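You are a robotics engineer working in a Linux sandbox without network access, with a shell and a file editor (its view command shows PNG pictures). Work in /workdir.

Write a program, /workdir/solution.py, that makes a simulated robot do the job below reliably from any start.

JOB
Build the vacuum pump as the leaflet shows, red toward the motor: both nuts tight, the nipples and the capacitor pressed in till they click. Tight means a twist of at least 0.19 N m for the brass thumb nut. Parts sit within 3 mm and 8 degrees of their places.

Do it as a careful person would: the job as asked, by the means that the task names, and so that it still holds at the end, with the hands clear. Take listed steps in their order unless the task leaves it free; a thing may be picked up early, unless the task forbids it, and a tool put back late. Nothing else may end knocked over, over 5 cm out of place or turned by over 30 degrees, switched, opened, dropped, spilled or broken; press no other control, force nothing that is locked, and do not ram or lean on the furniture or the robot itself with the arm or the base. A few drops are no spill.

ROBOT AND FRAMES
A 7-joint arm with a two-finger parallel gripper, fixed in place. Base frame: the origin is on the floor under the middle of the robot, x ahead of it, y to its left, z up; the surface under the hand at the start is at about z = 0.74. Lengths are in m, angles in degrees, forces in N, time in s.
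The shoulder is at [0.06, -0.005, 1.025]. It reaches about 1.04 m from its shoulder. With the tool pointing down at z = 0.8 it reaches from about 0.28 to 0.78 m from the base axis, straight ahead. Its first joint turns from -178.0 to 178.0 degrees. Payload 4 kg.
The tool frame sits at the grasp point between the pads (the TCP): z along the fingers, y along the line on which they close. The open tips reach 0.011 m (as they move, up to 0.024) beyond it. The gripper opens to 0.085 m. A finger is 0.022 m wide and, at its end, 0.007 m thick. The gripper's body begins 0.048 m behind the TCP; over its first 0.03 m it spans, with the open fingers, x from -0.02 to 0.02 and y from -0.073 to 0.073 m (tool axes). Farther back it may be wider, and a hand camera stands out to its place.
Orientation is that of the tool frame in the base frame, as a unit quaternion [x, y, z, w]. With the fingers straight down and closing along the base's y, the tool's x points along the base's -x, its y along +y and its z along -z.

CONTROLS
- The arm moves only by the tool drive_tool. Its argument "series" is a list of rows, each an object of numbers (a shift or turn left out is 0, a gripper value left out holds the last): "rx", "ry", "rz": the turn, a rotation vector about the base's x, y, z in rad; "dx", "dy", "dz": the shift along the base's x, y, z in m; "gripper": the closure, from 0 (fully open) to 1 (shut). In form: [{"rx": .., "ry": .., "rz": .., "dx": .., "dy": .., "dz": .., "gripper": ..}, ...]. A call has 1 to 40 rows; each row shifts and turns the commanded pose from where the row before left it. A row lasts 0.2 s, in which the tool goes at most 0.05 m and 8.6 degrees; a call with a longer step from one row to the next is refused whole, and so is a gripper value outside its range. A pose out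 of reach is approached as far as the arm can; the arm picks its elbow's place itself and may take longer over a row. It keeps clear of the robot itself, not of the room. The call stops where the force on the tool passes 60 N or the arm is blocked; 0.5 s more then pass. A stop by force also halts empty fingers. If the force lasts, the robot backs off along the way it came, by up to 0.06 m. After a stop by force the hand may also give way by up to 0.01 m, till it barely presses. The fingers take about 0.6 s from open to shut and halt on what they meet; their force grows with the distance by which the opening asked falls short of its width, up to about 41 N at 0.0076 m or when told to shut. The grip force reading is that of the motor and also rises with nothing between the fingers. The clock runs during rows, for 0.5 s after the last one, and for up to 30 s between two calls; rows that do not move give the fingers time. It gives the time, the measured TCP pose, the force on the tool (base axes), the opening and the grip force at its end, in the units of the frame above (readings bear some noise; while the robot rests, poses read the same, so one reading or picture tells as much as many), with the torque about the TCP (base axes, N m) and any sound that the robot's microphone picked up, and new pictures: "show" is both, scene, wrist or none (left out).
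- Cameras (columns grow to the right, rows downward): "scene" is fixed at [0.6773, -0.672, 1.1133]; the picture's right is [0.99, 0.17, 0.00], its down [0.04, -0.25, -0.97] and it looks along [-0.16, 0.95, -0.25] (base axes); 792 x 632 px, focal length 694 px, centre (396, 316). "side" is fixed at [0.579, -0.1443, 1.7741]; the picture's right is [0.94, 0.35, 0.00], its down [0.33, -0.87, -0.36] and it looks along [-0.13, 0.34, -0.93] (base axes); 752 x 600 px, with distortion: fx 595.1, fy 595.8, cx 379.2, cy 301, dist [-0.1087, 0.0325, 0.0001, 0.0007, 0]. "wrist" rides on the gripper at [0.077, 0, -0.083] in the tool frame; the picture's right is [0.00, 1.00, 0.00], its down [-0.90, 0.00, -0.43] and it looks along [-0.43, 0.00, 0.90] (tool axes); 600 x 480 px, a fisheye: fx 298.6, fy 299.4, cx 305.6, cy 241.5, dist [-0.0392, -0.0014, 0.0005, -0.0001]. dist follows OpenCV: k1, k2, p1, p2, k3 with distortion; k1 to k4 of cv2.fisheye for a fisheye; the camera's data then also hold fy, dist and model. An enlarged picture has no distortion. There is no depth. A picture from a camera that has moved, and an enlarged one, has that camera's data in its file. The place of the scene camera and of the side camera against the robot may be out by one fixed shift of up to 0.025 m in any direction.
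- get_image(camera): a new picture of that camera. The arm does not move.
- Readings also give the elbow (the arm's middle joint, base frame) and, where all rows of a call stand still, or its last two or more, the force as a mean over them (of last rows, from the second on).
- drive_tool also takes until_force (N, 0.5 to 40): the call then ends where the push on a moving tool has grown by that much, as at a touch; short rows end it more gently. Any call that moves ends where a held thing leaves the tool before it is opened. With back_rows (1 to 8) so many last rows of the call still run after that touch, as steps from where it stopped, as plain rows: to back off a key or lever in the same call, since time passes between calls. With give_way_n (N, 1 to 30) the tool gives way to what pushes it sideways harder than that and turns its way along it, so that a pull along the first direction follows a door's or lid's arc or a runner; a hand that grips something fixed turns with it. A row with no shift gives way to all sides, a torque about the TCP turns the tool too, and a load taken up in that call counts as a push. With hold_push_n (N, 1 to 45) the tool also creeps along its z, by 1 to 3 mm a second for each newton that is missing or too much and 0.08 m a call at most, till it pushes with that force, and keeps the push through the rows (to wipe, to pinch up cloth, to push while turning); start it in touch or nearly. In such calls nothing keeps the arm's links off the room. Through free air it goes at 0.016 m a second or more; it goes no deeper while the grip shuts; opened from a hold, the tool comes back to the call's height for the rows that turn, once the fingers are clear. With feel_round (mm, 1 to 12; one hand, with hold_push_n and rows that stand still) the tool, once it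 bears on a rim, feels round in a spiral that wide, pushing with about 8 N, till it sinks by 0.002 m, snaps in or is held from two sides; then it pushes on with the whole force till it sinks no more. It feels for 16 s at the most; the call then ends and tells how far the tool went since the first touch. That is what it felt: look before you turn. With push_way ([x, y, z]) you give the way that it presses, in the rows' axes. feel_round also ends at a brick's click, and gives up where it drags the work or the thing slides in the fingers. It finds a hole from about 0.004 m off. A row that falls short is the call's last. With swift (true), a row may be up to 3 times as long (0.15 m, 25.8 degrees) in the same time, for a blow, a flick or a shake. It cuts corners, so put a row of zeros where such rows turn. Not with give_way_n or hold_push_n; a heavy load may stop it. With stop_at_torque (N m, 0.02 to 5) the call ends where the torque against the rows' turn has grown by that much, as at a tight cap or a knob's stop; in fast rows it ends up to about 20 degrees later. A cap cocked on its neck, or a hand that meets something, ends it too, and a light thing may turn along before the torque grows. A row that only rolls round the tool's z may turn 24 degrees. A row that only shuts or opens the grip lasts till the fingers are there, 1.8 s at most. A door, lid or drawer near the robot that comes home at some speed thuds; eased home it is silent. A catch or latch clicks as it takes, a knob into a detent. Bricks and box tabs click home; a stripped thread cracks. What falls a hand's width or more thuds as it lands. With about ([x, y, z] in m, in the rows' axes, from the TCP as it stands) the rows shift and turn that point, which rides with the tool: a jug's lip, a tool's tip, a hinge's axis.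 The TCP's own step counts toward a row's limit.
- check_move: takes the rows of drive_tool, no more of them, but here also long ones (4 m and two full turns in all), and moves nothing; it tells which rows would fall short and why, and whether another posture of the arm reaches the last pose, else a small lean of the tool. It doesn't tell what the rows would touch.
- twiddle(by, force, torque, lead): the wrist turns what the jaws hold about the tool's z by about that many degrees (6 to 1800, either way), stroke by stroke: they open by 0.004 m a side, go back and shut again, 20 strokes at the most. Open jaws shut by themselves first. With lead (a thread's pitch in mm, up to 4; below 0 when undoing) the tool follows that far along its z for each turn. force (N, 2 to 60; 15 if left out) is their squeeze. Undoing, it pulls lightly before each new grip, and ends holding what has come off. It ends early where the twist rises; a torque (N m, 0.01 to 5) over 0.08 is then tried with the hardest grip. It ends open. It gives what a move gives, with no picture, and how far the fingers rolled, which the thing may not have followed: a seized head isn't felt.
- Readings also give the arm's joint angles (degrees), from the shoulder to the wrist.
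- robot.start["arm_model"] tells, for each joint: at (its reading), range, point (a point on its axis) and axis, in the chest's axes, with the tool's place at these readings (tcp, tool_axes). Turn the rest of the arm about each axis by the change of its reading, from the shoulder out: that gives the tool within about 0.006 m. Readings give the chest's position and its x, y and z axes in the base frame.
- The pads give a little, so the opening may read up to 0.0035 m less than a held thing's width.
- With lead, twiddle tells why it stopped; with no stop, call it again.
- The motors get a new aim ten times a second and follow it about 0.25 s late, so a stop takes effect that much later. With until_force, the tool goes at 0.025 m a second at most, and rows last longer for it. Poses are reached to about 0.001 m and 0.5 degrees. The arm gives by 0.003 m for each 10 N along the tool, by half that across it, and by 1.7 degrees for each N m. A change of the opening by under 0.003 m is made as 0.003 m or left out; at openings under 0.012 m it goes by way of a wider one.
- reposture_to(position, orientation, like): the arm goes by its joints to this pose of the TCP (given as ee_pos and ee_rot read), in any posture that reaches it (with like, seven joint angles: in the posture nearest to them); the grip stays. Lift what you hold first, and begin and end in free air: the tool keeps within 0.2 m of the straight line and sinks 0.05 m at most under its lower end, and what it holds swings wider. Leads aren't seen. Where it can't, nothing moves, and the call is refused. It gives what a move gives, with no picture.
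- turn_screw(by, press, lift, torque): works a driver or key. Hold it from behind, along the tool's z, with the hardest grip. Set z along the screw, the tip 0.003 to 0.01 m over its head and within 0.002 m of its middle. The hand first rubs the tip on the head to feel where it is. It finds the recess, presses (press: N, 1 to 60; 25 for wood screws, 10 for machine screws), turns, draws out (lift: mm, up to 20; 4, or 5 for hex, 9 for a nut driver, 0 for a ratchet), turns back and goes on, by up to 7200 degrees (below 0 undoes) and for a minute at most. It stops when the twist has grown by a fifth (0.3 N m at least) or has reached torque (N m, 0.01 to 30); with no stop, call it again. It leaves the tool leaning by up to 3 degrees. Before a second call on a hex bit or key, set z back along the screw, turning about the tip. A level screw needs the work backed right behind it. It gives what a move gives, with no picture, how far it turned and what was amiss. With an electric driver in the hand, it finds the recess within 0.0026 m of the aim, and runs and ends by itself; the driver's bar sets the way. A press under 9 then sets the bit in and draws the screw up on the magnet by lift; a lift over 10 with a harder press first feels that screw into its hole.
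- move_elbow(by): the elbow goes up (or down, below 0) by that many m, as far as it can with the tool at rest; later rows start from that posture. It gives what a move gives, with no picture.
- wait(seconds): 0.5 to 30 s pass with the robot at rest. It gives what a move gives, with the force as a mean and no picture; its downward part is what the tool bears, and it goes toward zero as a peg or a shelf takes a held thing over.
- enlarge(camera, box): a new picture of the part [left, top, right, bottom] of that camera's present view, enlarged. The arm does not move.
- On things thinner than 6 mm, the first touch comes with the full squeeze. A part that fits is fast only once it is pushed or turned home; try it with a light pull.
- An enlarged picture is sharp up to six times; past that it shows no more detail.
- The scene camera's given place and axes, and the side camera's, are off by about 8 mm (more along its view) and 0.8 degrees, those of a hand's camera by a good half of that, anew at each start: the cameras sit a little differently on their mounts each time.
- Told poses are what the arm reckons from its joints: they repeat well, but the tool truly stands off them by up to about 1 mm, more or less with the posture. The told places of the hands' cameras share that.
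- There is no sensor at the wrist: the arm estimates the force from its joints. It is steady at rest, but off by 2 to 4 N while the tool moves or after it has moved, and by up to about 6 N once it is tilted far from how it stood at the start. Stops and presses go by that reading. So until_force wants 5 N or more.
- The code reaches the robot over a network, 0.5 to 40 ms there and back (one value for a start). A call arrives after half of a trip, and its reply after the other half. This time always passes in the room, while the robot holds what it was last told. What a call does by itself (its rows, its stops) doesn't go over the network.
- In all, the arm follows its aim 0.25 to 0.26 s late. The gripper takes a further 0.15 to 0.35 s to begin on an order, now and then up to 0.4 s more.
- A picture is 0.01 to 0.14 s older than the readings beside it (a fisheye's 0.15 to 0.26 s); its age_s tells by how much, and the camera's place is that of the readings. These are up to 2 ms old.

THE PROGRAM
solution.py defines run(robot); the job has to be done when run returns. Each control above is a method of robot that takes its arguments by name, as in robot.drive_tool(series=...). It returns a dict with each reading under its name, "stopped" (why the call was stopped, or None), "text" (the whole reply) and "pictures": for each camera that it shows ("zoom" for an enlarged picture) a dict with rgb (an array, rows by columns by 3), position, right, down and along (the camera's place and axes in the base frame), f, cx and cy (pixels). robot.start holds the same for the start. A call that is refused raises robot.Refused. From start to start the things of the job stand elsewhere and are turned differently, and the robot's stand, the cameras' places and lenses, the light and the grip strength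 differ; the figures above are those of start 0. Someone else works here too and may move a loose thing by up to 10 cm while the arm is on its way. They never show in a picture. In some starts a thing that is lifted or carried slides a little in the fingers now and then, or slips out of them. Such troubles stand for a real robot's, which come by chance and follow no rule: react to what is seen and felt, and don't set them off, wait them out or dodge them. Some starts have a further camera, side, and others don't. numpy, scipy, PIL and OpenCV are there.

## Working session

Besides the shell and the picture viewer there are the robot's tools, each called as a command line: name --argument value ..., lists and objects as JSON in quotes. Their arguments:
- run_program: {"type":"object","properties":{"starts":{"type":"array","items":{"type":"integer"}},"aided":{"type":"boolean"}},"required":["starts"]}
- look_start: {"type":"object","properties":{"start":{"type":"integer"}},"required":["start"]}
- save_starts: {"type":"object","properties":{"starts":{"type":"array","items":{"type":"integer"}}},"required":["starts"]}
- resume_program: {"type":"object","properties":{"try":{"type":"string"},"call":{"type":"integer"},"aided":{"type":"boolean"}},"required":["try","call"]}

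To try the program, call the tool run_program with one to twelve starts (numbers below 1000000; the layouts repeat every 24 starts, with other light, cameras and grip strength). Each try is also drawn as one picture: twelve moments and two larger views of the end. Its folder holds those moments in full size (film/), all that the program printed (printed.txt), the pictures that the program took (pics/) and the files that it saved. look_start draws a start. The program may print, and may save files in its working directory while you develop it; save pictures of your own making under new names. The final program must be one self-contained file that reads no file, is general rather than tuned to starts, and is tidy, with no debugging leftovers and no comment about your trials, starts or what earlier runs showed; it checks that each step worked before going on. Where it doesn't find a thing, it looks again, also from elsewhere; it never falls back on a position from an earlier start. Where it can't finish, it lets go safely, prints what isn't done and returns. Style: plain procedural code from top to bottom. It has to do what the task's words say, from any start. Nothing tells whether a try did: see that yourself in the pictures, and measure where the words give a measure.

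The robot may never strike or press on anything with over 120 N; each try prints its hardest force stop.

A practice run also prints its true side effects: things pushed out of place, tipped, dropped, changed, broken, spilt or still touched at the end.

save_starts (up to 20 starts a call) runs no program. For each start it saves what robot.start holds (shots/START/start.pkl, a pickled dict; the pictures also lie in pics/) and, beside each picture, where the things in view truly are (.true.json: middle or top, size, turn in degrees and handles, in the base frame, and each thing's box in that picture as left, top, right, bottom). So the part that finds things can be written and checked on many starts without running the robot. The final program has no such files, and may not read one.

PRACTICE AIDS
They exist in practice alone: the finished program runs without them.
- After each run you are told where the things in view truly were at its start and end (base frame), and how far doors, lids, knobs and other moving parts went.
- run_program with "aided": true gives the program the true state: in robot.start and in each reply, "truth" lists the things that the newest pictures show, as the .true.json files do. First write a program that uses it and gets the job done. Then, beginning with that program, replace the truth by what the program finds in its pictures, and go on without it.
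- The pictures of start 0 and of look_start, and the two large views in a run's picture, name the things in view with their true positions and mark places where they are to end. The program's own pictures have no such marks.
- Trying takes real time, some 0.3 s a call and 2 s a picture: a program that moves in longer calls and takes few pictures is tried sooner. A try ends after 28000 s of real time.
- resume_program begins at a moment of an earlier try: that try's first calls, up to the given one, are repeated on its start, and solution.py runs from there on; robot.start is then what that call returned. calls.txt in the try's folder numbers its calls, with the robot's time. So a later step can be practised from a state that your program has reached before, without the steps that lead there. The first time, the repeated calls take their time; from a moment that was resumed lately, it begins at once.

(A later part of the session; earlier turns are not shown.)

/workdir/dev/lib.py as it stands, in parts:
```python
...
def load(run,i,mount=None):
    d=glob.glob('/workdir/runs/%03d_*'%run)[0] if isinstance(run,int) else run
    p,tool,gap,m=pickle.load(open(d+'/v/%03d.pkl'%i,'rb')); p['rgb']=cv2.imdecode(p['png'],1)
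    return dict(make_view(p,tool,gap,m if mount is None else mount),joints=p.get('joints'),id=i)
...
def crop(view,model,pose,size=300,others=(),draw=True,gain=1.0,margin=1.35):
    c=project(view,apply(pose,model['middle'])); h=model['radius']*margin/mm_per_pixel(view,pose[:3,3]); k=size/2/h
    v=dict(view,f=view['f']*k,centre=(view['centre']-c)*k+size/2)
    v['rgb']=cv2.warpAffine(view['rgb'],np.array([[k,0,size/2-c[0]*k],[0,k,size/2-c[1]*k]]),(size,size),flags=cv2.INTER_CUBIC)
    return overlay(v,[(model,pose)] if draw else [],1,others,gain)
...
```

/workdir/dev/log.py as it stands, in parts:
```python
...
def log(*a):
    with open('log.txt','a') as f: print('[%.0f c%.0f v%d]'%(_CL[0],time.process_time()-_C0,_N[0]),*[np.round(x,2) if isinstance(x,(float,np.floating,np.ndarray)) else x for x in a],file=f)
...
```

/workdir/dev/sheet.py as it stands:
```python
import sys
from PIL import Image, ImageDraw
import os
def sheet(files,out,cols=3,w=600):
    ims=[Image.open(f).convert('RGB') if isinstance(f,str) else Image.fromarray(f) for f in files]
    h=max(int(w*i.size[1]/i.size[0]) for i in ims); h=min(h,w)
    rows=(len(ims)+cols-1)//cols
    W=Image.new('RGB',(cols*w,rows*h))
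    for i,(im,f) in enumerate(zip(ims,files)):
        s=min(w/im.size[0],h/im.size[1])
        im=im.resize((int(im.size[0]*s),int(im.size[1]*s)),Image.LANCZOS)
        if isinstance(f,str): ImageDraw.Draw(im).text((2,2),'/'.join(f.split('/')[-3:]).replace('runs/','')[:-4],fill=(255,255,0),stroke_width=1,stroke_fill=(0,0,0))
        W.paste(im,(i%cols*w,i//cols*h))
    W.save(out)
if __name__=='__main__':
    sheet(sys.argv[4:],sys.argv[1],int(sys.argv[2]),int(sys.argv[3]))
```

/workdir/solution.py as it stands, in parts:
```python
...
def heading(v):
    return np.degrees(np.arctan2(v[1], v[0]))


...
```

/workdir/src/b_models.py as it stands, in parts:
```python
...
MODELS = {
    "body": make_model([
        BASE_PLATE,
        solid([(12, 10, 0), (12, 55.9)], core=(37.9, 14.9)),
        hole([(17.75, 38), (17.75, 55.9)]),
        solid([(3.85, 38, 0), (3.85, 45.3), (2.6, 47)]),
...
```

```bash
cd /workdir && cat src/h_grip.py src/i_build.py
```

```text
# ---------------------------------------------------------------- taking and turning parts

STEEPEST = 58


def gripping(anchor, closing, up, pitch, width):
    """The tool pose whose pads close on an anchor, and reach just down to it, leaning by pitch."""
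    frame = pose_of(anchor, np.c_[np.cross(closing, up), closing, up])
    aside = 9 * np.clip(pitch / 45, -1, 1)
    rise = (11 - abs(aside)) * abs(np.sin(np.radians(pitch)))
    return frame @ shift(z=rise) @ hand_down(0, pitch) @ shift(aside, 0, -tip_reach(width))


def grip_choices(part):
    """All ways to grip a part, as (tool pose, width, cost)."""
    kind, pose = PARTS[part["name"]][0], part["pose"]
    axis, pitches = pose[:3, 2], (0, -8, 8, -15, 15, -25, 25, -35, 35, -45, 45, -55, 55)
    spokes = {way: (pose @ turn("z", way))[:3, 0] for way in ANY_WAY}
    if axis[2] > 0.8 or not part["model"]["round"]:
        return [(gripping(apply(pose, (0, 0, low)), spokes[way], axis, pitch, width), width, 8 * (low - lows[0]))
                for width, lows, ways in GRIPS[kind] for way, pitch, low in product(ways, pitches, lows)]
    width, along = SIDE_GRIPS[kind]
    height, across = part["model"]["height"], unit(np.cross(axis, UP))
    holds = [(spoke, width, along) for spoke in spokes.values()] if axis[2] < -0.9 else [
        (across, width, along), (-across, width, along), (axis, height, height / 2), (-axis, height, height / 2)]
    choices = []
    for (closing, width, along), pitch, depth in product(holds, pitches, (10, 6.8, 5, 3.5)):
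        up = unit(UP - closing * closing[2])
        choices.append((gripping(apply(pose, (0, 0, along)) - depth * up, closing, up, pitch, width), width,
                        30 - 3 * depth + 60 * abs(closing @ axis)))
    return choices


def next_rest(model, in_hand):
    """The tilt at which a part that is held like this is best put down; None if it can go straight in."""
    lean = angle(in_hand[:3, 2], -UP)
    if lean < (10 if model["round"] else 18) and (model["round"] or abs(in_hand[1, 1]) > 0.9):
        return None
    if abs(in_hand[1, 2]) > 0.7:
        return 90
    if lean < STEEPEST + (25 if model["height"] < 1.1 * model["radius"] else 0):
        return max(0, lean - STEEPEST)
    return 90 if lean < 90 + STEEPEST else 180


def room_to_grip(job, part, tool, width, gap):
    """How far the hand stays from other things while it comes in and closes; below 0 if it cannot."""
    if any(posture(job, pose) is None for pose in (tool, tool @ shift(z=-40), raised(tool, 40))):
        return -99
    things = [thing for thing in obstacles(job, part) if thing[0] is not BENCH]
    wide, shut = hand_points(gap), hand_points(width)
    coming = np.vstack([shut] + [wide - back * UP for back in (0, 8, 18, 32)])
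    if clearance([job["fixed"][1]], tool, coming) < 0.5:
        return -99
    return clearance(things, tool, coming) - 1


def plan_grip(job, part):
    """The best grip as (tool pose, width, opening on the way in), or None."""
    choices = []
    for tool, width, cost in grip_choices(part):
        in_hand = inverse(tool) @ part["pose"]
        rest, lean = next_rest(part["model"], in_hand), angle(in_hand[:3, 2], -UP)
        slant = angle(tool[:3, 2], -UP)
        cost += 3 * lean if rest is None else 150 + 2 * rest + max(slant, abs(lean - rest))
        cost += abs(wrap(heading(tool[:3, 0]) - heading(tool[:3, 3] - job["shoulder"]))) / 15
        cost += 0 if part["model"]["round"] else 60 * abs(in_hand[1, 0])
        choices += [(cost, tool, width, width + 12), (cost + 25, tool, width, width + 6)]
    best, least = None, np.inf
    for cost, tool, width, gap in sorted(choices, key=lambda choice: choice[0]):
        if cost > least:
            break
        room = room_to_grip(job, part, tool, width, gap)
        cost += 6 * max(0, 4 - room) ** 2
        if room > 0 and cost < least:
            best, least = (tool, width, gap), cost
    return best


def take(job, part, tool, width, gap):
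    """Grips a part and lifts it. A last look from just above it corrects the aim."""
    model, in_hand = part["model"], inverse(tool) @ part["pose"]
    open_to(job, gap)
    travel(job, tool @ shift(z=-40))
    view = look(job, middle_of(part), model["radius"] + 8)
    guess = best_of(slide(view, model, part["pose"], 5, 0.3) + [(0, part["pose"])], 1)[0][1]
    pose = fit([view], model, guess, (2, 2, 0.05, 0.05, 0.05, 1), (1, 0.6, 0.4))
    support = edge_support([view], model, pose)
    log("   hover", support, apply(pose, model["middle"]) - middle_of(part))  # dev
    if support < 0.35:
        raise Setback("it is no longer where it was")
    part["pose"], tool = pose, pose @ inverse(in_hand)
    if move(job, tool @ shift(z=-25), tool, step=5, until_force=9)["stopped"] and not arrived(job, tool):
        move(job, tool @ shift(z=-40))
        raise Setback("the fingers met something on the way to it")
    part["in_hand"] = inverse(job["tool"]) @ pose
    part["in_hand"][1, 3] += in_hand[1, 3] - part["in_hand"][1, 3]
    log("   at grip", six(inverse(tool) @ job["tool"]), job["force"])  # dev
    open_to(job, width - (1.5 if part["name"] == "gasket" else 9))
    log("   gap", job["gap"], width)  # dev
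    if not width - 4.5 < job["gap"] < width + 2:
        open_to(job, gap)
        move(job, tool @ shift(z=-40))
        raise Setback("the fingers did not close on it")
    forget(job, part)
    job["held"], part["gap"], part["width"] = part, job["gap"], width
    move(job, raised(tool, 35), step=12)
    check_held(job)


def look_at_held(job, others=()):
    """Measures how the held part sits in the fingers. Gives the picture."""
    part = job["held"]
    model, pose = part["model"], job["tool"] @ part["in_hand"]
    view = look(job, apply(pose, model["middle"]), model["radius"] + 12)
    axes = job["tool"][:3, :3]
    steady = fit([view], model, pose, (0.5, 0.5, 0.02, 0.1, 0.1, 2), (1.2, 0.8, 0.5, 0.3), others, axes)
    found = [(edge_support([view], model, steady, others) + 0.06, steady)]
    starts = product((0, -3, 3), (0, 3, 7), (0, -10, 10)) if found[0][0] < 0.55 else [(0, 0, 0)]
    frame = pose_of(apply(pose, model["middle"]), axes)
    for x, z, pitch in starts:
        slid = frame @ shift(x, 0, z) @ turn("y", pitch) @ inverse(frame) @ pose
        slid = fit([view], model, slid, (3, 0.5, 3, 2, 8, 3), (2.5, 1.5, 1, 0.6, 0.4, 0.3), others, axes)
        found.append((edge_support([view], model, slid, others), slid))
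    for s, p in found[:2] + best_of(found[2:], 1): log("   held", s, six(inverse(frame) @ p @ inverse(pose) @ frame))  # dev
    support, pose = best_of(found, 1)[0]
    if support < 0.3:
        raise Setback("it does not show in the fingers")
    part["in_hand"] = inverse(job["tool"]) @ pose
    note("held", part["name"], [view], pose)  # dev
    return view


def free_spots(job, part):
    """Places on the board with room for a part and the fingers, the handiest first."""
    things = [thing for thing in obstacles(job) if thing[0] is not BENCH]
    radius, spots = part["model"]["radius"], []
    for x, y in product(range(-380, 320, 20), range(-130, 100, 20)):
        spot = apply(job["pump"], (x, y, 0))
        rails = min(core_distance(rail, np.array([x, y])) for rail in BENCH["shapes"][2:])
        edge = (BOARD["core"] - np.abs((x, y) - BOARD["at"])).min()
        room = min(clearance(things, pose_of(spot), np.array([[0, 0, 5]])) + 0, rails, edge) 
        reach = np.linalg.norm((spot - job["shoulder"])[:2])
        way = np.linalg.norm(spot - job["tool"][:3, 3]) + np.hypot(x, y)
        if room > min(radius + 12, 49):
            spots.append((min(room, radius + 40) - max(0, abs(reach - 520) - 80) - way / 8, spot))
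    return [spot for _, spot in best_of(spots, 25)]


def plan_put_down(job, part, tilt, spots):
    """The tool pose that puts the held part down at this tilt on one of the spots, or None."""
    model, in_hand = part["model"], part["in_hand"]
    axis = (hand_down(0) @ in_hand)[:3, 2]
    hand = tipping(axis, (turn("z", heading(axis)) @ turn("y", tilt))[:3, 2]) @ hand_down(0)
    middle = apply(hand @ in_hand, model["middle"])
    lowest = min(apply(hand, carried_points(job))[:, 2].min(), apply(hand, hand_points(part["width"]))[:, 2].min() - 0.8)
    hand = shift(-middle[0], -middle[1], -lowest) @ hand
    for spot in spots:
        outward = heading(spot - job["shoulder"])
        tools = [pose_of(spot) @ turn("z", outward + yaw) @ hand for yaw in range(-150, 151, 30)]
        tools.sort(key=lambda tool: abs(wrap(heading(tool[:3, 0]) - heading(job["tool"][:3, 0])))
                   + (300 if tilt == 90 else 0) * abs(np.cos(np.radians(heading((tool @ in_hand)[:3, 2]) - outward))))
        for tool in tools:
            if room_to_grip(job, part, tool, part["width"], part["width"] + 12) > 6:
                return tool


def let_go(job, wider=8):
    part, job["held"] = job["held"], None
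    part["pose"] = job["tool"] @ part["in_hand"]
    open_to(job, part["width"] + wider)


def put_down(job, tilt):
    """Puts the held part on a free spot of the board, from where it can be taken in a better grip."""
    part = job["held"]
    spots = free_spots(job, part)
    for _ in range(2):
        tool = plan_put_down(job, part, tilt, spots)
        if tool is None:
            raise Setback("there is no room to put it down")
        travel(job, raised(tool, 25))
        if _ == 0:
            look_at_held(job)
    move(job, raised(tool, -0.3), step=3, until_force=8)
    log("   put down", six(inverse(job["pump"]) @ job["tool"] @ part["in_hand"]), job["force"])  # dev
    let_go(job, 12)
    job["loose"].append(part)
    move(job, job["aim"] @ shift(z=-40), step=15)


def fetch(job, name):
    """Ends with a part of this name in the fingers, held so that it can go in."""
    for _ in range(6):
        part = locate(job, name)
        note("found", name, part["views"], part["pose"])  # dev
        grip = plan_grip(job, part)
        if grip is None:
            raise Setback("the fingers cannot get at it")
        log(" take", name, np.round(apply(inverse(job["pump"]), middle_of(part))), "tilt", round(angle(part["pose"][:3, 2], UP)), "slant", round(angle(grip[0][:3, 2], -UP)), grip[1:])  # dev
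        take(job, part, *grip)
        tilt = next_rest(part["model"], part["in_hand"])
        if tilt is None:
            return part
        put_down(job, tilt)
    raise Setback("it could not be set upright")


# ---------------------------------------------------------------- putting parts in

# For each model: the part that takes it, and how far above its place its foot enters that part.
HOSTS = {"piston": ("body", 18), "diaphragm": ("body", 62), "chamber plate": ("body", 59), "valve plate": ("body", 47),
         "valve": ("valve plate", 6), "gasket": ("body", 37), "head": ("body", 35), "collar": ("body", 23),
         "nut": ("body", 14), "nipple": ("head", 9), "capacitor": ("body", 14)}


def built(job, without=None):
    """The pump as far as it is built, as (model, pose) pairs."""
    return [job["fixed"][0]] + [(part["model"], part["pose"]) for part in job["built"] if part is not without]


def upright_hand(job, name, place):
    """The hand's turn over a place, in the pump's frame: it closes across the row of studs, or beside the motor."""
    hands = [hand_down(yaw) for yaw in ((90, 270) if name == "capacitor" else (0, 180))]
    outward = heading(apply(job["pump"], place) - job["shoulder"])
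    return min(hands, key=lambda hand: abs(wrap(heading((job["pump"] @ hand)[:3, 0]) - outward)))


def plan_seat(job, part, place):
    """The turn about the upright at which the held part goes into its place."""
    yaw = heading((upright_hand(job, part["name"], place) @ part["in_hand"])[:3, 0])
    return yaw if part["model"]["round"] else 0 if part["name"] == "head" else 180 * round(yaw / 180)


def sight_place(job, part, place):
    """Measures the held part and its place in the same pictures. Gives the pose of the place."""
    host = HOSTS[PARTS[part["name"]][0]][0]
    near = look_at_held(job, built(job))
    wide = look(job, apply(job["pump"], (-25, 8, 60)), 105)
    held = [(part["model"], job["tool"] @ part["in_hand"])]
    pump = fit([near, wide], MODELS["body"], job["pump"], (1, 1, 0.3, 0.05, 0.05, 0.1), (2, 1.2, 0.8, 0.5), built(job)[1:] + held)
    log("   pump", edge_support([near, wide], MODELS["body"], pump, built(job)[1:] + held), six(inverse(job["pump"] @ shift(*place)) @ pump @ shift(*place)))  # dev
    note("pump", "body", [near, wide], pump, built(job)[1:] + held)  # dev
    if host == "body":
        return pump @ shift(*place)
    host = next(other for other in job["built"] if other["name"] == host)
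    pose = fit([near, wide], host["model"], pump @ inverse(job["pump"]) @ host["pose"], (1, 1, 0.05, 0.01, 0.01, 1),
               (1.5, 1, 0.6, 0.4), built(job, host) + held)
    log("   host", edge_support([near, wide], host["model"], pose, built(job, host) + held), six(inverse(pump) @ pose))  # dev
    note("host", host["name"], [near, wide], pose, built(job, host) + held)  # dev
    return pose @ shift(*np.subtract(place, host["place"]))


def settle(job, tool):
    """Comes down onto a pose, again if the arm ends beside it. Gives the shift to add to further aims."""
    trim = np.zeros(3)
    for attempt in range(4):
        aim = pose_of(trim) @ tool
        move(job, *([raised(aim, 4)] if attempt else []), aim, step=4)
        miss = (tool[:3, 3] - job["tool"][:3, 3]) * (1, 1, 0)
        log("   settle", six(inverse(tool) @ job["tool"]))  # dev
        if np.linalg.norm(miss) < 0.3:
            break
        trim = trim + 0.8 * miss
    return pose_of(aim[:3, 3] - tool[:3, 3])


def inspect(job, part, place):
    """Fits the part where it was put. Gives its support and its pose as seen from its place."""
    model, others = part["model"], built(job, part)
    goal = job["pump"] @ shift(*place)
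    view = look(job, apply(goal, model["middle"]), model["radius"] + 15)
    spin = turn("z", 0 if model["round"] else 180 * round(heading((inverse(goal) @ part["pose"])[:3, 0]) / 180))
    poses = [fit([view], model, goal @ shift(z=z) @ spin, (0.15, 0.15, 2, 0.3, 0.3, 1), (1.5, 1, 0.6, 0.4), others) for z in (0, 2.5, 5, 8)]
    support, pose = best_of([(edge_support([view], model, pose, others), pose) for pose in poses], 1)[0]
    log("   inspect", support, six(inverse(goal @ spin) @ pose))  # dev
    note("seated", part["name"], [view], pose, others)  # dev
    return support, pose


def put_in(job, part, place):
    kind = PARTS[part["name"]][0]
    entry = HOSTS[kind][1]
    spin = turn("z", plan_seat(job, part, place))
    travel(job, raised(job["pump"] @ shift(*place) @ spin @ inverse(part["in_hand"]), entry + 10))
    goal = sight_place(job, part, place)
    seat = goal @ spin @ inverse(part["in_hand"])
    seat = settle(job, raised(seat, entry + 2)) @ seat
    depth = {"piston": 6.5, "gasket": 2.5}.get(kind, -0.5)
    move(job, raised(seat, depth), step=3, until_force=7)
    log("   down", six(inverse(goal @ spin) @ job["tool"] @ part["in_hand"]), job["force"])  # dev
    if kind == "nut":
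        for _ in range(8):
            reply = call(job, "twiddle", by=1800, lead=1.0, torque=0.3)
            job["aim"] = job["tool"]
            log("   twiddle", six(inverse(goal @ spin) @ job["tool"] @ part["in_hand"]), {k: v for k, v in reply.items() if k not in job["robot"].start})
            if reply["stopped"]:
                break
    if kind in ("nipple", "capacitor"):
        reply = move(job, raised(seat, -14), step=2, until_force=40)
        log("   press", six(inverse(goal @ spin) @ job["tool"] @ part["in_hand"]), job["force"], {k: v for k, v in reply.items() if k not in job["robot"].start})
    let_go(job)
    move(job, raised(job["tool"], 30), step=10)
    part["place"] = place
    job["built"].append(part)
    _, part["pose"] = inspect(job, part, place)
```

```bash
cd /workdir && cut -c1-220 runs/013_start4/log.txt; cat runs/013_start4/printed.txt | head; ls runs/013_start4
```

```text
[0 c0 v0] open 466.6 6s [502.5 305.  893.1] 170.1 [-0.5, 1.8, 1.1] -0.02 0.03 0.0 [-68.3, 98.3] None None
[0 c0 v0] turn 474.1 65s [502.  305.3 891.6] -140.6 [0.6, 0.9, -0.5] -0.08 0.02 16.3 [71.8, -136.6] None None
[0 c0 v0] back 479.7 7s [502.8 305.4 892.4] 170.1 [0.3, 0.5, 0.1] 0.13 0.03 0.1 [-66.5, 99.3] None None
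[0 c0 v0] turn 485.4 48s [502.1 305.4 891. ] -140.8 [0.3, -0.2, 0.1] -0.12 0.02 16.5 [76.5, -134.8] None None
[0 c0 v0] back 491.0 8s [502.7 305.1 890.7] 170.0 [0.3, 0.4, 0.8] 0.0 0.03 0.2 [-73.2, 95.9] None None
[0 c0 v0] turn 497.6 58s [502.2 305.3 889.3] -140.7 [1.1, 0.3, 0.5] 0.01 0.02 16.1 [74.8, -135.2] None None
[0 c0 v0] back 503.2 7s [502.2 305.1 889.4] 170.2 [-0.3, 2.4, 1.7] 0.02 0.03 0.2 [-68.5, 98.2] None None
[0 c0 v0] turn 508.8 47s [502.1 305.1 888.9] -140.7 [0.5, -0.2, -0.5] 0.01 0.02 16.6 [79.3, -133.0] None None
[0 c0 v0] back 514.4 8s [502.6 305.4 889.5] 170.1 [-0.1, 1.7, 0.8] 0.09 0.03 0.1 [-73.5, 95.9] None None
[0 c0 v0] turn 520.3 52s [502.2 305.6 887.5] -140.6 [1.3, -1.2, 1.8] 0.05 0.02 17.1 [74.4, -135.1] None None
[0 c0 v0] back 525.6 6s [503.1 305.2 888.3] 170.2 [-1.1, 1.1, 2.4] 0.03 0.03 0.0 [-70.5, 97.3] None None
[0 c0 v0] turn 531.5 51s [502.  305.2 886.9] -141.0 [0.4, 0.3, 0.5] -0.02 0.02 16.8 [73.9, -135.6] None None
[0 c0 v0] back 536.8 6s [502.4 305.2 887.3] 169.9 [-0.5, 1.3, 2.1] -0.08 0.03 0.0 [-70.8, 96.6] None None
[0 c0 v0] grip 538.1 7s [502.3 305.1 887.1] 169.9 [0.2, 0.9, 2.3] -0.07 0.02 39.3 [-70.6, 96.5] None None
[0 c0 v0] slow 539.7 15s [502.2 305.1 887.1] 150.0 [0.2, 0.9, 0.1] -0.05 0.02 38.8 [-66.1, 78.8] stopped in row 6: the torque grew by the amount asked; the commanded p None
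[0 c0 v0] open 541.3 6s [502.2 305.1 887.1] 150.0 [0.3, 1.5, 0.1] -0.04 0.03 0.0 [-66.1, 78.8] None None
[0 c0 v0] back 544.5 2s [501.9 304.8 887.1] -99.7 [0.7, 2.3, 2.0] 0.05 0.03 0.1 [-110.7, 175.5] None None
[0 c0 v0] grip 545.7 6s [502.1 304.7 887.2] -99.7 [1.5, 2.2, 2.2] 0.04 0.02 41.4 [-110.7, 175.4] None None
[0 c0 v0] step 546.6 8s [502.1 304.7 887.2] -101.8 [-0.2, 3.0, 2.1] 0.09 0.02 41.4 [-107.4, 173.7] None None
[0 c0 v0] step 547.5 9s [502.1 304.7 887.2] -103.6 [-0.8, 2.9, 2.7] 0.06 0.02 41.4 [-104.1, 172.3] None None
[0 c0 v0] step 548.4 9s [502.  304.7 887.2] -105.5 [-0.6, 2.4, 2.0] 0.03 0.02 41.7 [-100.5, 170.9] None None
[0 c0 v0] step 549.4 8s [502.  304.7 887.2] -107.7 [-0.5, 2.2, 1.7] 0.01 0.02 41.5 [-100.3, 168.9] None None
[0 c0 v0] step 550.3 8s [502.  304.7 887.2] -110.0 [-0.5, 2.7, 1.3] -0.12 0.02 41.2 [-100.0, 166.8] None None
[0 c0 v0] step 551.2 9s [502.  304.7 887.2] -111.8 [-1.1, 2.4, 1.6] -0.11 0.02 41.7 [-99.8, 164.9] None None
[0 c0 v0] step 552.1 9s [502.  304.8 887.2] -113.6 [-1.5, 2.5, 1.1] -0.13 0.02 41.7 [-99.6, 163.1] None None
[0 c0 v0] step 553.0 9s [501.9 304.8 887.2] -115.7 [-0.7, 1.5, 1.9] -0.12 0.02 41.3 [-99.3, 161.1] None None
[0 c0 v0] step 554.0 9s [501.9 304.8 887.2] -117.7 [-0.5, 1.9, 1.7] -0.16 0.02 41.7 [-99.0, 159.1] None None
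[0 c0 v0] step 554.9 9s [501.9 304.8 887.2] -119.5 [-0.3, 2.2, 1.4] -0.08 0.02 41.7 [-98.8, 157.3] None None
[0 c0 v0] step 555.8 9s [501.9 304.8 887.2] -121.7 [0.9, 1.2, 1.7] -0.01 0.02 41.6 [-98.5, 155.2] None None
[0 c0 v0] step 556.7 10s [501.9 304.8 887.2] -123.8 [0.2, 1.9, 1.7] 0.01 0.02 41.4 [-99.0, 153.1] None None
[0 c0 v0] step 557.9 12s [501.8 304.8 887.1] -129.8 [0.1, 0.6, 0.4] -0.01 0.02 41.2 [-98.2, 147.2] None None
[0 c0 v0] step 559.0 13s [501.8 304.9 887.1] -135.7 [0.2, 0.4, 1.7] 0.01 0.02 41.7 [-97.4, 141.5] None None
[0 c1 v0] step 560.1 13s [501.8 304.9 887.1] -141.6 [-1.5, -1.2, 1.4] 0.0 0.02 41.2 [-97.6, 135.6] None None
[0 c1 v0] step 561.2 11s [501.8 305.  887.1] -147.6 [-3.9, 0.1, 1.1] 0.06 0.02 41.7 [-96.7, 129.8] None None
[0 c1 v0] step 562.3 10s [501.7 305.  887.1] -153.9 [-3.6, -0.2, 1.6] 0.0 0.02 41.3 [-96.8, 123.4] None None
[0 c1 v0] step 563.5 10s [501.6 305.  887.1] -159.8 [-1.0, 1.5, 1.6] -0.04 0.02 41.5 [-96.0, 117.4] None None
[0 c1 v0] step 564.6 11s [501.7 305.1 887. ] -165.6 [-3.8, 0.1, 1.4] 0.0 0.02 41.0 [-95.1, 111.9] None None
[0 c1 v0] step 565.7 11s [501.7 305.2 887. ] -171.7 [-4.4, 1.1, 1.7] -0.05 0.02 41.3 [-95.0, 106.1] None None
[0 c1 v0] step 566.8 11s [501.7 305.2 887. ] -177.9 [-1.0, 1.2, 0.8] -0.03 0.02 41.5 [-94.1, 99.9] None None
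[0 c1 v0] step 568.0 11s [501.7 305.2 887. ] 176.4 [-0.3, 1.9, 1.4] -0.1 0.02 41.7 [-93.3, 94.5] None None
[0 c1 v0] step 569.1 11s [501.7 305.3 887. ] 170.2 [0.2, 2.1, 0.5] 0.06 0.02 41.4 [-93.1, 88.3] None None
[0 c1 v0] step 570.2 10s [501.7 305.3 886.9] 164.4 [0.6, 2.0, 1.2] 0.05 0.02 41.4 [-92.2, 82.7] None None
[0 c1 v0] open 571.5 7s [501.7 305.3 886.9] 164.4 [0.7, 1.2, 1.2] 0.04 0.03 0.0 [-92.3, 82.7] None None
calls.txt
film
film.png
log.txt
printed.txt
solution.py
```

```bash
cd /workdir && head -3 runs/013_start4/calls.txt | cut -c1-200; tail -4 runs/013_start4/calls.txt | cut -c1-200; grep -n twiddle runs/012_start4/calls.txt | cut -c1-200; grep twiddle runs/012_start4/log.txt | cut -c1-400; nproc; free -g | head -2
```

```text
1 7.5 s reposture_to
2 8.5 s wait
3 8.5 s enlarge
375 568.0 s drive_tool
376 569.1 s drive_tool
377 570.2 s drive_tool
378 571.5 s drive_tool
336:336 522.4 s twiddle
337:337 592.5 s twiddle
338:338 652.8 s twiddle
367:367 762.6 s twiddle
368:368 832.9 s twiddle
369:369 883.8 s twiddle
[522 c25 v89]    twiddle [   0.38    0.4     4.85    0.32    0.73 -119.86] {'mean force': [-0.33, 1.58, 0.11], 'fingers rolled': 840.0, 'strokes': 6}
[592 c25 v89]    twiddle [   0.64    0.72    4.36    1.26   -0.07 -119.75] {'mean force': [-0.06, 0.73, 0.17], 'fingers rolled': 900.0, 'strokes': 6}
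[653 c26 v89]    twiddle [ 0.23  0.16  2.95  0.2  -0.47 84.7 ] {'mean force': [-0.95, 0.87, 2.89], 'fingers rolled': 424.0, 'strokes': 6}
[763 c27 v95]    twiddle [  -0.24   -0.14    4.48    0.06    0.35 -119.83] {'mean force': [-0.31, 1.43, 1.43], 'fingers rolled': 840.0, 'strokes': 6}
[833 c27 v95]    twiddle [  -0.29   -0.1     1.28    0.01    0.47 -120.07] {'mean force': [0.15, 1.75, 2.02], 'fingers rolled': 900.0, 'strokes': 6}
[884 c27 v95]    twiddle [-0.17  0.1   0.78  0.63  0.61 21.68] {'mean force': [-0.81, 1.92, -0.15], 'fingers rolled': 424.0, 'strokes': 5}
2
               total        used        free      shared  buff/cache   available
Mem:               3           0           3           0           0           3
```

```bash
cd /workdir && cat > dev/r3.py <<'EOF'
def run(robot):
    def tr():
        r=robot.get_image(camera='wrist')
        return [(t.get('middle'),t.get('turn'),{k:v for k,v in t.items() if k not in('middle','turn','box','size','name')}) for t in r.get('truth',[]) if 'nut' in t['name']][:2]
    def d(tag,rows,**k):
        t=time.time(); r=robot.drive_tool(series=rows,**k)
        log(tag,r['clock'],'%.0fs'%(time.time()-t),np.array(r['ee_pos'])*1000,round(heading(Rotation.from_quat(r['ee_rot']).as_matrix()[:,0]),1),r['ft_force'],r['ft_torque'][2],r['finger_gap'],r['finger_force'],r['joint angles'][2::4],r['stopped'] and r['stopped'][:70],r.get('heard'))
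        return r
    G=lambda g:[{'gripper':1-g/85}]
    R=lambda deg,step:[{'rz':-np.radians(step)*np.sign(deg)}]*int(round(abs(deg)/step))
    try: log(tr())
    except Exception: log(traceback.format_exc(), robot.get_image(camera='wrist').get('truth')); tr=lambda:0
    for by,q in ((400,0.15),(200,0.25),(200,0.35),(200,0.5),(200,0.7),(200,1.0),(200,1.5)):
        r=robot.twiddle(by=by,lead=1.0,torque=q)
        log(q,r['text']); log(tr())
        if r.get('heard'): break
EOF
cat src/*.py dev/log.py dev/r3.py > solution.py
```

```text
(no output)
```

resume_program --try "013_start4" --call 378 --aided true

```text
start 4: the program ran to its end; ended at 712 s after 15 calls; force stops 0; side effects: none; picture: runs/014_start4/film.png
truly, at the start (base frame, m): piston middle [0.467, 0.23, 0.759], turned 139.0 degrees; diaphragm middle [0.221, 0.546, 0.757], turned 132.0 degrees; chamber plate middle [0.296, 0.395, 0.756], turned -41.0 degrees; valve plate middle [0.167, 0.461, 0.755], turned 140.0 degrees; red valve middle [0.359, 0.252, 0.757], turned 123.0 degrees; blue valve middle [0.395, 0.353, 0.757], turned 20.0 degrees; pump gasket middle [0.42, 0.479, 0.759], turned -45.0 degrees; pump head middle [0.715, 0.183, 0.76], turned 138.0 degrees; steel collar middle [0.484, 0.102, 0.754], turned -3.0 degrees; steel collar middle [0.668, -0.008, 0.754], turned 140.0 degrees; brass thumb nut middle [0.641, 0.362, 0.757], turned -178.0 degrees; brass thumb nut middle [0.6, 0.023, 0.757], turned -175.0 degrees; red hose nipple middle [0.752, 0.081, 0.758], turned -40.0 degrees; blue hose nipple middle [0.636, -0.041, 0.758], turned 121.0 degrees; motor capacitor middle [0.627, 0.077, 0.762], turned 62.0 degrees; pump body middle [0.515, 0.313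, 0.809], turned -45.0 degrees
truly, at the end (base frame, m): diaphragm middle [0.53, 0.279, 0.813], turned -45.0 degrees; chamber plate middle [0.529, 0.278, 0.815], turned 135.0 degrees; valve plate middle [0.53, 0.278, 0.826], turned -45.0 degrees; pump gasket middle [0.529, 0.278, 0.832], turned 135.0 degrees; pump head middle [0.529, 0.278, 0.844], turned -45.0 degrees; steel collar middle [0.502, 0.305, 0.851], turned -67.0 degrees; steel collar middle [0.557, 0.25, 0.851], turned 97.0 degrees; brass thumb nut middle [0.502, 0.306, 0.862], turned 25.0 degrees; brass thumb nut middle [0.6, 0.023, 0.757], turned -175.0 degrees; red hose nipple middle [0.753, 0.082, 0.758], turned 49.0 degrees; blue hose nipple middle [0.637, -0.041, 0.758], turned 34.0 degrees; motor capacitor middle [0.628, 0.076, 0.763], turned -36.0 degrees; pump body middle [0.515, 0.313, 0.809], turned -45.0 degrees; vacuum pump board middle [0.491, 0.289, 0.749], turned -45.0 degrees; pump leaflet middle [0.707, 0.479, 0.873], turned -45.0 degrees
```

```bash
cd /workdir; grep -v -e '^chest' -e '^elbow' -e '^ee_rot' -e '^finger_' -e '^joint' -e '^ft_force' runs/014_start4/log.txt | cut -c1-330
```

```text
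[0 c0 v0] [(None, None, {'centre': [0.502, 0.306, 0.863], 'yaw': -27.0, 'tilt': 0, 'foot_top_z': [0.856, 0.87]}), (None, None, {'centre': [0.6, 0.023, 0.757], 'yaw': -175.0, 'tilt': 0, 'foot_top_z': [0.75, 0.764]})]
[0 c0 v0] 0.15 clock: 590.0
ee_pos: [0.5019, 0.3051, 0.8865]
mean force: [0.83, 1.88, 0.41]
ft_torque: [-0.26, 0.14, -0.03]
fingers rolled: 172.0
strokes: 3
stopped: the twist at the wrist rose to the torque asked for
[0 c0 v0] [(None, None, {'centre': [0.502, 0.306, 0.862], 'yaw': 135.0, 'tilt': 0, 'foot_top_z': [0.855, 0.869]}), (None, None, {'centre': [0.6, 0.023, 0.757], 'yaw': -175.0, 'tilt': 0, 'foot_top_z': [0.75, 0.764]})]
[0 c0 v0] 0.25 clock: 604.7
ee_pos: [0.5019, 0.3053, 0.8867]
mean force: [0.43, 1.49, -0.14]
ft_torque: [-0.08, 0.18, 0.04]
fingers rolled: 34.0
strokes: 2
stopped: the twist at the wrist rose to the torque asked for
[0 c0 v0] [(None, None, {'centre': [0.502, 0.306, 0.862], 'yaw': 88.0, 'tilt': 0, 'foot_top_z': [0.855, 0.869]}), (None, None, {'centre': [0.6, 0.023, 0.757], 'yaw': -175.0, 'tilt': 0, 'foot_top_z': [0.75, 0.764]})]
[0 c0 v0] 0.35 clock: 616.2
ee_pos: [0.5018, 0.3053, 0.8867]
mean force: [-0.66, 1.65, -0.59]
ft_torque: [-0.15, 0.03, 0.0]
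fingers rolled: 1.0
strokes: 2
stopped: the twist at the wrist rose to the torque asked for
[0 c0 v0] [(None, None, {'centre': [0.502, 0.306, 0.862], 'yaw': 76.0, 'tilt': 0, 'foot_top_z': [0.855, 0.869]}), (None, None, {'centre': [0.6, 0.023, 0.757], 'yaw': -175.0, 'tilt': 0, 'foot_top_z': [0.75, 0.764]})]
[0 c1 v0] 0.5 clock: 628.5
ee_pos: [0.5017, 0.3056, 0.8866]
mean force: [0.89, 2.36, 0.99]
ft_torque: [-0.33, 0.11, -0.17]
fingers rolled: 16.0
strokes: 2
stopped: the twist at the wrist rose to the torque asked for
[0 c1 v0] [(None, None, {'centre': [0.502, 0.306, 0.862], 'yaw': 57.0, 'tilt': 0, 'foot_top_z': [0.855, 0.869]}), (None, None, {'centre': [0.6, 0.023, 0.757], 'yaw': -175.0, 'tilt': 0, 'foot_top_z': [0.75, 0.764]})]
[0 c1 v0] 0.7 clock: 670.8
ee_pos: [0.5017, 0.307, 0.8856]
mean force: [-0.4, 2.38, 0.92]
ft_torque: [-0.22, 0.11, 0.0]
fingers rolled: 200.0
strokes: 6
[0 c1 v0] [(None, None, {'centre': [0.502, 0.306, 0.862], 'yaw': 32.0, 'tilt': 0, 'foot_top_z': [0.855, 0.869]}), (None, None, {'centre': [0.6, 0.023, 0.757], 'yaw': -175.0, 'tilt': 0, 'foot_top_z': [0.75, 0.764]})]
[0 c1 v0] 1.0 clock: 692.5
ee_pos: [0.5018, 0.3052, 0.8856]
mean force: [-0.29, 1.81, 0.53]
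ft_torque: [-0.18, -0.07, -0.06]
fingers rolled: 200.0
strokes: 3
[0 c1 v0] [(None, None, {'centre': [0.502, 0.306, 0.862], 'yaw': 28.0, 'tilt': 0, 'foot_top_z': [0.855, 0.869]}), (None, None, {'centre': [0.6, 0.023, 0.757], 'yaw': -175.0, 'tilt': 0, 'foot_top_z': [0.75, 0.764]})]
[0 c1 v0] 1.5 clock: 711.9
ee_pos: [0.5019, 0.3055, 0.8857]
mean force: [-1.11, 1.22, 1.23]
ft_torque: [-0.09, -0.18, -0.02]
fingers rolled: 200.0
strokes: 2
[0 c1 v0] [(None, None, {'centre': [0.502, 0.306, 0.862], 'yaw': 25.0, 'tilt': 0, 'foot_top_z': [0.855, 0.869]}), (None, None, {'centre': [0.6, 0.023, 0.757], 'yaw': -175.0, 'tilt': 0, 'foot_top_z': [0.75, 0.764]})]
```

```bash
cd /workdir && cat dev/lib.py dev/notes.py dev/show.sh dev/rep.py /tmp/w/det.py; ls /tmp/w shots | head -80 | tr '\n' ' '
```

```text
import glob,json,os,sys,time,pickle
from PIL import Image
for _f in sorted(glob.glob('/workdir/src/*.py')): exec(compile(open(_f).read(),_f,'exec'))
sys.path.insert(0,'/workdir/dev')
from sheet import sheet
CAM0=pose_of((76.4,0.9,-83),np.c_[[0,1,0],[-.9026,0,-.4305],[-.4305,0,.9026]])
def load_raw(png,mount=np.eye(4),tool=None,gap=85):
    j=json.load(open(png[:-4]+'.json')); j['rgb']=np.array(Image.open(png).convert('RGB'))
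    if tool is None: tool=pose_of(1000*np.array(j['position']),np.c_[j['right'],j['down'],j['along']])@inverse(CAM0)
    return make_view(j,tool,gap,mount)
def overlay(view,items,scale=1,others=(),gain=1.0):
    im=np.clip(view['rgb']*gain,0,255).astype(np.uint8)
    if scale!=1: im=cv2.resize(im,None,fx=scale,fy=scale,interpolation=cv2.INTER_CUBIC)
    im=np.ascontiguousarray(im)
    for model,pose in items:
        p,t,n=edges_in_view(view,model,pose,others)
        for u in (project(view,apply(pose,p))+.5)*scale-.5:
            cv2.circle(im,(int(u[0]*16),int(u[1]*16)),14,(0,255,0),-1,cv2.LINE_AA,4)
    return im
def six(T): return np.round(np.r_[T[:3,3],np.degrees(Rotation.from_matrix(T[:3,:3]).as_rotvec())],2)
np.set_printoptions(suppress=True,linewidth=160)
def ring_report(pairs,model,reach=.8,xy=False):
    acc={}
    for view,pose in pairs:
        p,t,n=edges_in_view(view,model,pose)
        px,nr=edge_pixels(view,pose,p,t); span=max(3,reach/mm_per_pixel(view,pose[:3,3]))
        pl,w=find_steps(view,px,nr,span); R=pixel_rates(view,apply(pose,p),nr,pose)[:,:3]
        for k in np.unique(n):
            m=n==k; sh=model['shapes'][k//100]; F=np.eye(4) if sh['frame'] is None else sh['frame']
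            l=apply(inverse(F),p[m]); d=l[:,:2]-sh['at']; o=unit(np.c_[d-np.clip(d,-sh['core'],sh['core']),np.zeros(m.sum())])
            r=R[m]@F[:3,:3]
            acc.setdefault(k,[]).append((np.c_[(r*o).sum(1),r[:,2],r[:,0],r[:,1]],pl[m],w[m],np.full(m.sum(),span)))
    for k,v in sorted(acc.items()):
        J,pl,w,sp=map(np.concatenate,zip(*v))
        c=solve_steps(J,pl,w,sp,np.array([.1,.1]+[.1 if xy else 1e6]*2),np.zeros(4))
        off,wt=nearest_steps(pl,w,J@c,2.0)
        pr=model['shapes'][k//100]['profile'][k%50]
        print('  %4d n=%4d r %.2f->%.2f z %.2f->%.2f'%(k,len(J),pr[0],pr[0]+c[0],pr[1],pr[1]+c[1]),np.round(c[2:],2) if xy else '','support %.2f'%wt.mean())
def load(run,i,mount=None):
    d=glob.glob('/workdir/runs/%03d_*'%run)[0] if isinstance(run,int) else run
    p,tool,gap,m=pickle.load(open(d+'/v/%03d.pkl'%i,'rb')); p['rgb']=cv2.imdecode(p['png'],1)
    return dict(make_view(p,tool,gap,m if mount is None else mount),joints=p.get('joints'),id=i)
def outline_all(model,eye):
    global inside
    keep=inside; inside=lambda s,p,m=0: np.zeros(p.shape[:-1],bool)
    try: return outline(model,eye)
    finally: inside=keep
def shape_fit(build,par,groups,reaches=(2,1.5,1,.7,.5,.5),vs=(.4,.1),slack=(3,3,3,.2,.2,3),mount=None,ps=3):
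    """groups: list of [views,pose]"""
    keys=list(par); nv=sum(len(g[0]) for g in groups); K=len(keys); G=len(groups)
    N=K+6+6*G+6*nv; D=np.zeros((nv,6))
    st=np.r_[[1/ps**2]*K,[1/25]*3+[3000]*3 if mount is not None else [1e12]*6,np.tile(1/np.r_[slack[:3],np.radians(slack[3:])]**2,G),np.tile(30/np.r_[[vs[0]]*3,[np.radians(vs[1])]*3]**2,nv)]
    for reach in reaches:
        M=build(**par); Ms=[build(**{**par,k:par[k]+1e-5}) for k in keys]; found=[]; j=0
        for gi,(V,P0) in enumerate(groups):
          fr=pose_of(apply(P0,M['middle']))
          for v in V:
            P=fr@twist(D[j])@inverse(fr)@P0
            eye=apply(inverse(P),v['camera'][:3,3]); pa,ta,na=outline_all(M,eye); pv,_,_=edges_in_view(v,M,P)
            S={tuple(x) for x in pv}; m=np.array([tuple(x) in S for x in pa])
            px,nr=edge_pixels(v,P,pa[m],ta[m]); span=max(3,reach/mm_per_pixel(v,fr[:3,3]))
            J=np.zeros((m.sum(),N))
            for k,Mk in enumerate(Ms):
                pk=outline_all(Mk,eye)[0]
                if len(pk)==len(pa): J[:,k]=((project(v,apply(P,pk[m]))-px)*nr).sum(1)/1e-5
            R=pixel_rates(v,apply(P,pa[m]),nr,fr)
            J[:,K:K+6]=-pixel_rates(v,apply(P,pa[m]),nr,v['tool'])
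            J[:,K+6+6*gi:K+12+6*gi]=R; J[:,K+6+6*G+6*j:K+12+6*G+6*j]=R
            found.append((J,*find_steps(v,px,nr,span),np.full(m.sum(),span))); j+=1
        c=solve_steps(*map(np.concatenate,zip(*found)),st,np.r_[np.zeros(K+6+6*G),D.ravel()])
        for k,key in enumerate(keys): par[key]+=c[k]
        D+=c[K+6+6*G:].reshape(-1,6)
        for gi,g in enumerate(groups):
            fr=pose_of(apply(g[1],M['middle'])); g[1]=fr@twist(c[K+6+6*gi:K+12+6*gi])@inverse(fr)@g[1]
        if mount is not None:
            mount=twist(c[K:K+6])@mount
            for g in groups:
                for v in g[0]: v['camera']=v['tool']@mount@inverse(v['tool'])@v['told']
    print({k:round(float(x),2) for k,x in par.items()},[six(g[1]) for g in groups],'viewdev',np.round(D[:,:3].std(0),2))
    return build(**par),mount,D
SHORT={'pump gasket':'gasket','pump head':'head','steel collar':'collar','brass thumb nut':'nut','red hose nipple':'red nipple','blue hose nipple':'blue nipple','motor capacitor':'capacitor','pump body':'body'}
def truth(s):
    T={}
    for f in glob.glob('/workdir/shots/%d/pics/000_*.true.json'%(s%24)):
        for t in json.load(open(f))['things']: T[(SHORT.get(t['name'],t['name']),tuple(t['centre']))]=t
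    return [(k[0],1000*np.array(k[1]),t) for k,t in T.items()]
def crop(view,model,pose,size=300,others=(),draw=True,gain=1.0,margin=1.35):
    c=project(view,apply(pose,model['middle'])); h=model['radius']*margin/mm_per_pixel(view,pose[:3,3]); k=size/2/h
    v=dict(view,f=view['f']*k,centre=(view['centre']-c)*k+size/2)
    v['rgb']=cv2.warpAffine(view['rgb'],np.array([[k,0,size/2-c[0]*k],[0,k,size/2-c[1]*k]]),(size,size),flags=cv2.INTER_CUBIC)
    return overlay(v,[(model,pose)] if draw else [],1,others,gain)
log=lambda *a: print(*[np.round(x,2) if isinstance(x,(float,np.floating,np.ndarray)) else x for x in a])
note=lambda *a: None
exec(open('/workdir/dev/lib.py').read())
# usage: notes.py run regex [size cols] ; draws noted fits
import re
d=glob.glob('/workdir/runs/'+sys.argv[1])[0]; size=int(sys.argv[3]) if len(sys.argv)>3 else 400; cols=int(sys.argv[4]) if len(sys.argv)>4 else 4
ims=[]
for tag,name,ids,pose,others in pickle.load(open(d+'/notes.pkl','rb')):
    for i in ids:
        if re.search(sys.argv[2],'%s %s v%d.'%(tag,name,i)):
            v=load(d,i); m=MODELS[PARTS[name][0] if name in PARTS else name]; o=[(MODELS[k],p) for k,p in others]
            im=overlay(v,[(m,pose)],1,o) if tag in('pump','host') else crop(v,m,pose,size,o,margin=1.1 if m['radius']>30 else 1.5)
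            cv2.putText(im,'%s %s %d'%(tag,name,i),(3,14),0,.5,(0,255,255)); ims.append(im)
sheet(ims[:30],'/tmp/w/a.png',cols,size)
cat /workdir/runs/$1/log.txt | sed 's/  */ /g; s/; the commanded pose now lies.*got//; s/stopped in row//; s/the force on the tool changed by as much as was asked/force/; s/ c[0-9]* v/ v/; s/\[ /[/g; s/ \]/]/g'
import sys,glob,re
# usage: rep.py run t0 t1
for b in open(glob.glob('/workdir/runs/'+sys.argv[1])[0]+'/replies.txt').read().split('\n\n'):
    m=re.search(r'clock: ([\d.]+)',b)
    if m and float(sys.argv[2])<=float(m.group(1))<=float(sys.argv[3]):
        print(' '.join(l for l in b.split('\n') if not re.match('ee_rot|chest|elbow|mean force'+('' if len(sys.argv)>4 else '|joint'),l)).replace('finger_','').replace('clock: ','').replace('ee_pos: ','').replace('ft_','').replace(', ',' '))
exec(open('/workdir/dev/lib.py').read())
for s in map(int,sys.argv[1:]):
    d='/workdir/runs/010_start%d'%s
    P,m,n=pickle.load(open(d+'/cal.pkl','rb')); job=pickle.load(open(d+'/job.pkl','rb')); job['mistakes']=[]
    V=[load(d,n+k,m) for k in range(1,13)]
    t=time.time(); search(job,V); print('start',s,round(time.time()-t,1),missing(job))
    T=truth(s); o=[]
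    for name,_ in STEPS:
        f=[f for f in job['loose'] if f['name']==name]
        if not f: continue
        f=f[0]; e=min(((np.linalg.norm(middle_of(f)-c),nm,tt['tilt']) for nm,c,tt in T))
        t=time.time(); g=plan_grip(job,f); t=time.time()-t; forget(job,f)
        o.append('%s %.2f t%d/%d %s %s%s'%(name[:7],f['score'],angle(f['pose'][:3,2],UP),e[2],'%.1f'%e[0] if e[1]==name else 'WRONG', 'NOGRIP' if g is None else 's%d w%d+%d %s'%(angle(g[0][:3,2],-UP),g[1],g[2]-g[1],next_rest(f['model'],inverse(g[0])@f['pose'])),' %.0fs'%t if t>1 else ''))
    print(' | '.join(o).replace(' s0','').replace(' None','').replace(' t0/0','').replace('+12',''))
/tmp/w: a.png a.py det.py mos0.png mos1.png mos10.png mos11.png mos2.png mos3.png mos4.png mos5.png mos6.png mos7.png mos8.png mos9.png o1  shots: 0 1 10 11 2 3 4 5 6 7 8 9 
```

```bash
cd /workdir && cat > /tmp/w/tilts.py <<'EOF'
import json,glob
for s in range(12):
    seen={}
    for f in glob.glob(f'shots/{s}/pics/*.true.json'):
        d=json.load(open(f)); d=d if isinstance(d,list) else d.get('things',d)
        for t in d:
            if t.get('tilt',0)>2 and 'leaflet' not in t['name']: seen[(t['name'],tuple(t['centre']))]=t['tilt']
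    print(s,[(k[0],v) for k,v in seen.items()])
EOF
python3 /tmp/w/tilts.py
```

```text
0 [('diaphragm', 8), ('red hose nipple', 90), ('blue hose nipple', 90), ('motor capacitor', 90)]
1 [('diaphragm', 13), ('red hose nipple', 90), ('blue hose nipple', 90), ('motor capacitor', 90)]
2 [('chamber plate', 8), ('brass thumb nut', 24), ('red hose nipple', 90), ('blue hose nipple', 90), ('motor capacitor', 90)]
3 [('diaphragm', 6), ('red hose nipple', 90), ('blue hose nipple', 90), ('motor capacitor', 90)]
4 [('red hose nipple', 90), ('blue hose nipple', 90), ('motor capacitor', 90)]
5 [('diaphragm', 3), ('red hose nipple', 90), ('blue hose nipple', 90), ('motor capacitor', 90)]
6 [('red hose nipple', 90), ('blue hose nipple', 90), ('motor capacitor', 90)]
7 [('diaphragm', 9), ('chamber plate', 15), ('steel collar', 180), ('red hose nipple', 90), ('blue hose nipple', 90), ('motor capacitor', 90)]
8 [('diaphragm', 10), ('steel collar', 90), ('red hose nipple', 90), ('blue hose nipple', 90), ('motor capacitor', 90)]
9 [('diaphragm', 3), ('red hose nipple', 90), ('blue hose nipple', 90), ('motor capacitor', 90)]
10 [('red hose nipple', 90), ('blue hose nipple', 90), ('motor capacitor', 90)]
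11 [('red hose nipple', 90), ('blue hose nipple', 90), ('motor capacitor', 90)]
```

```bash
cd /workdir && cat > /tmp/w/a.py <<'EOF'
exec(open('/workdir/dev/lib.py').read())
d='runs/012_start4'; ims=[]
for tag,name,ids,pose,others in pickle.load(open(d+'/notes.pkl','rb')):
    if name in('red valve','blue valve') and tag in('found','held','seated'):
        for i in ids: ims.append(crop(load(d,i),MODELS['valve'],pose,280,draw=False,margin=1.6))
sheet(ims,'/tmp/w/a.png',4,280)
EOF
python3 /tmp/w/a.py; ls runs/012_start4/pics | head -5
```

```text
000_scene.json
000_scene.png
000_side.json
000_side.png
000_wrist.json
```

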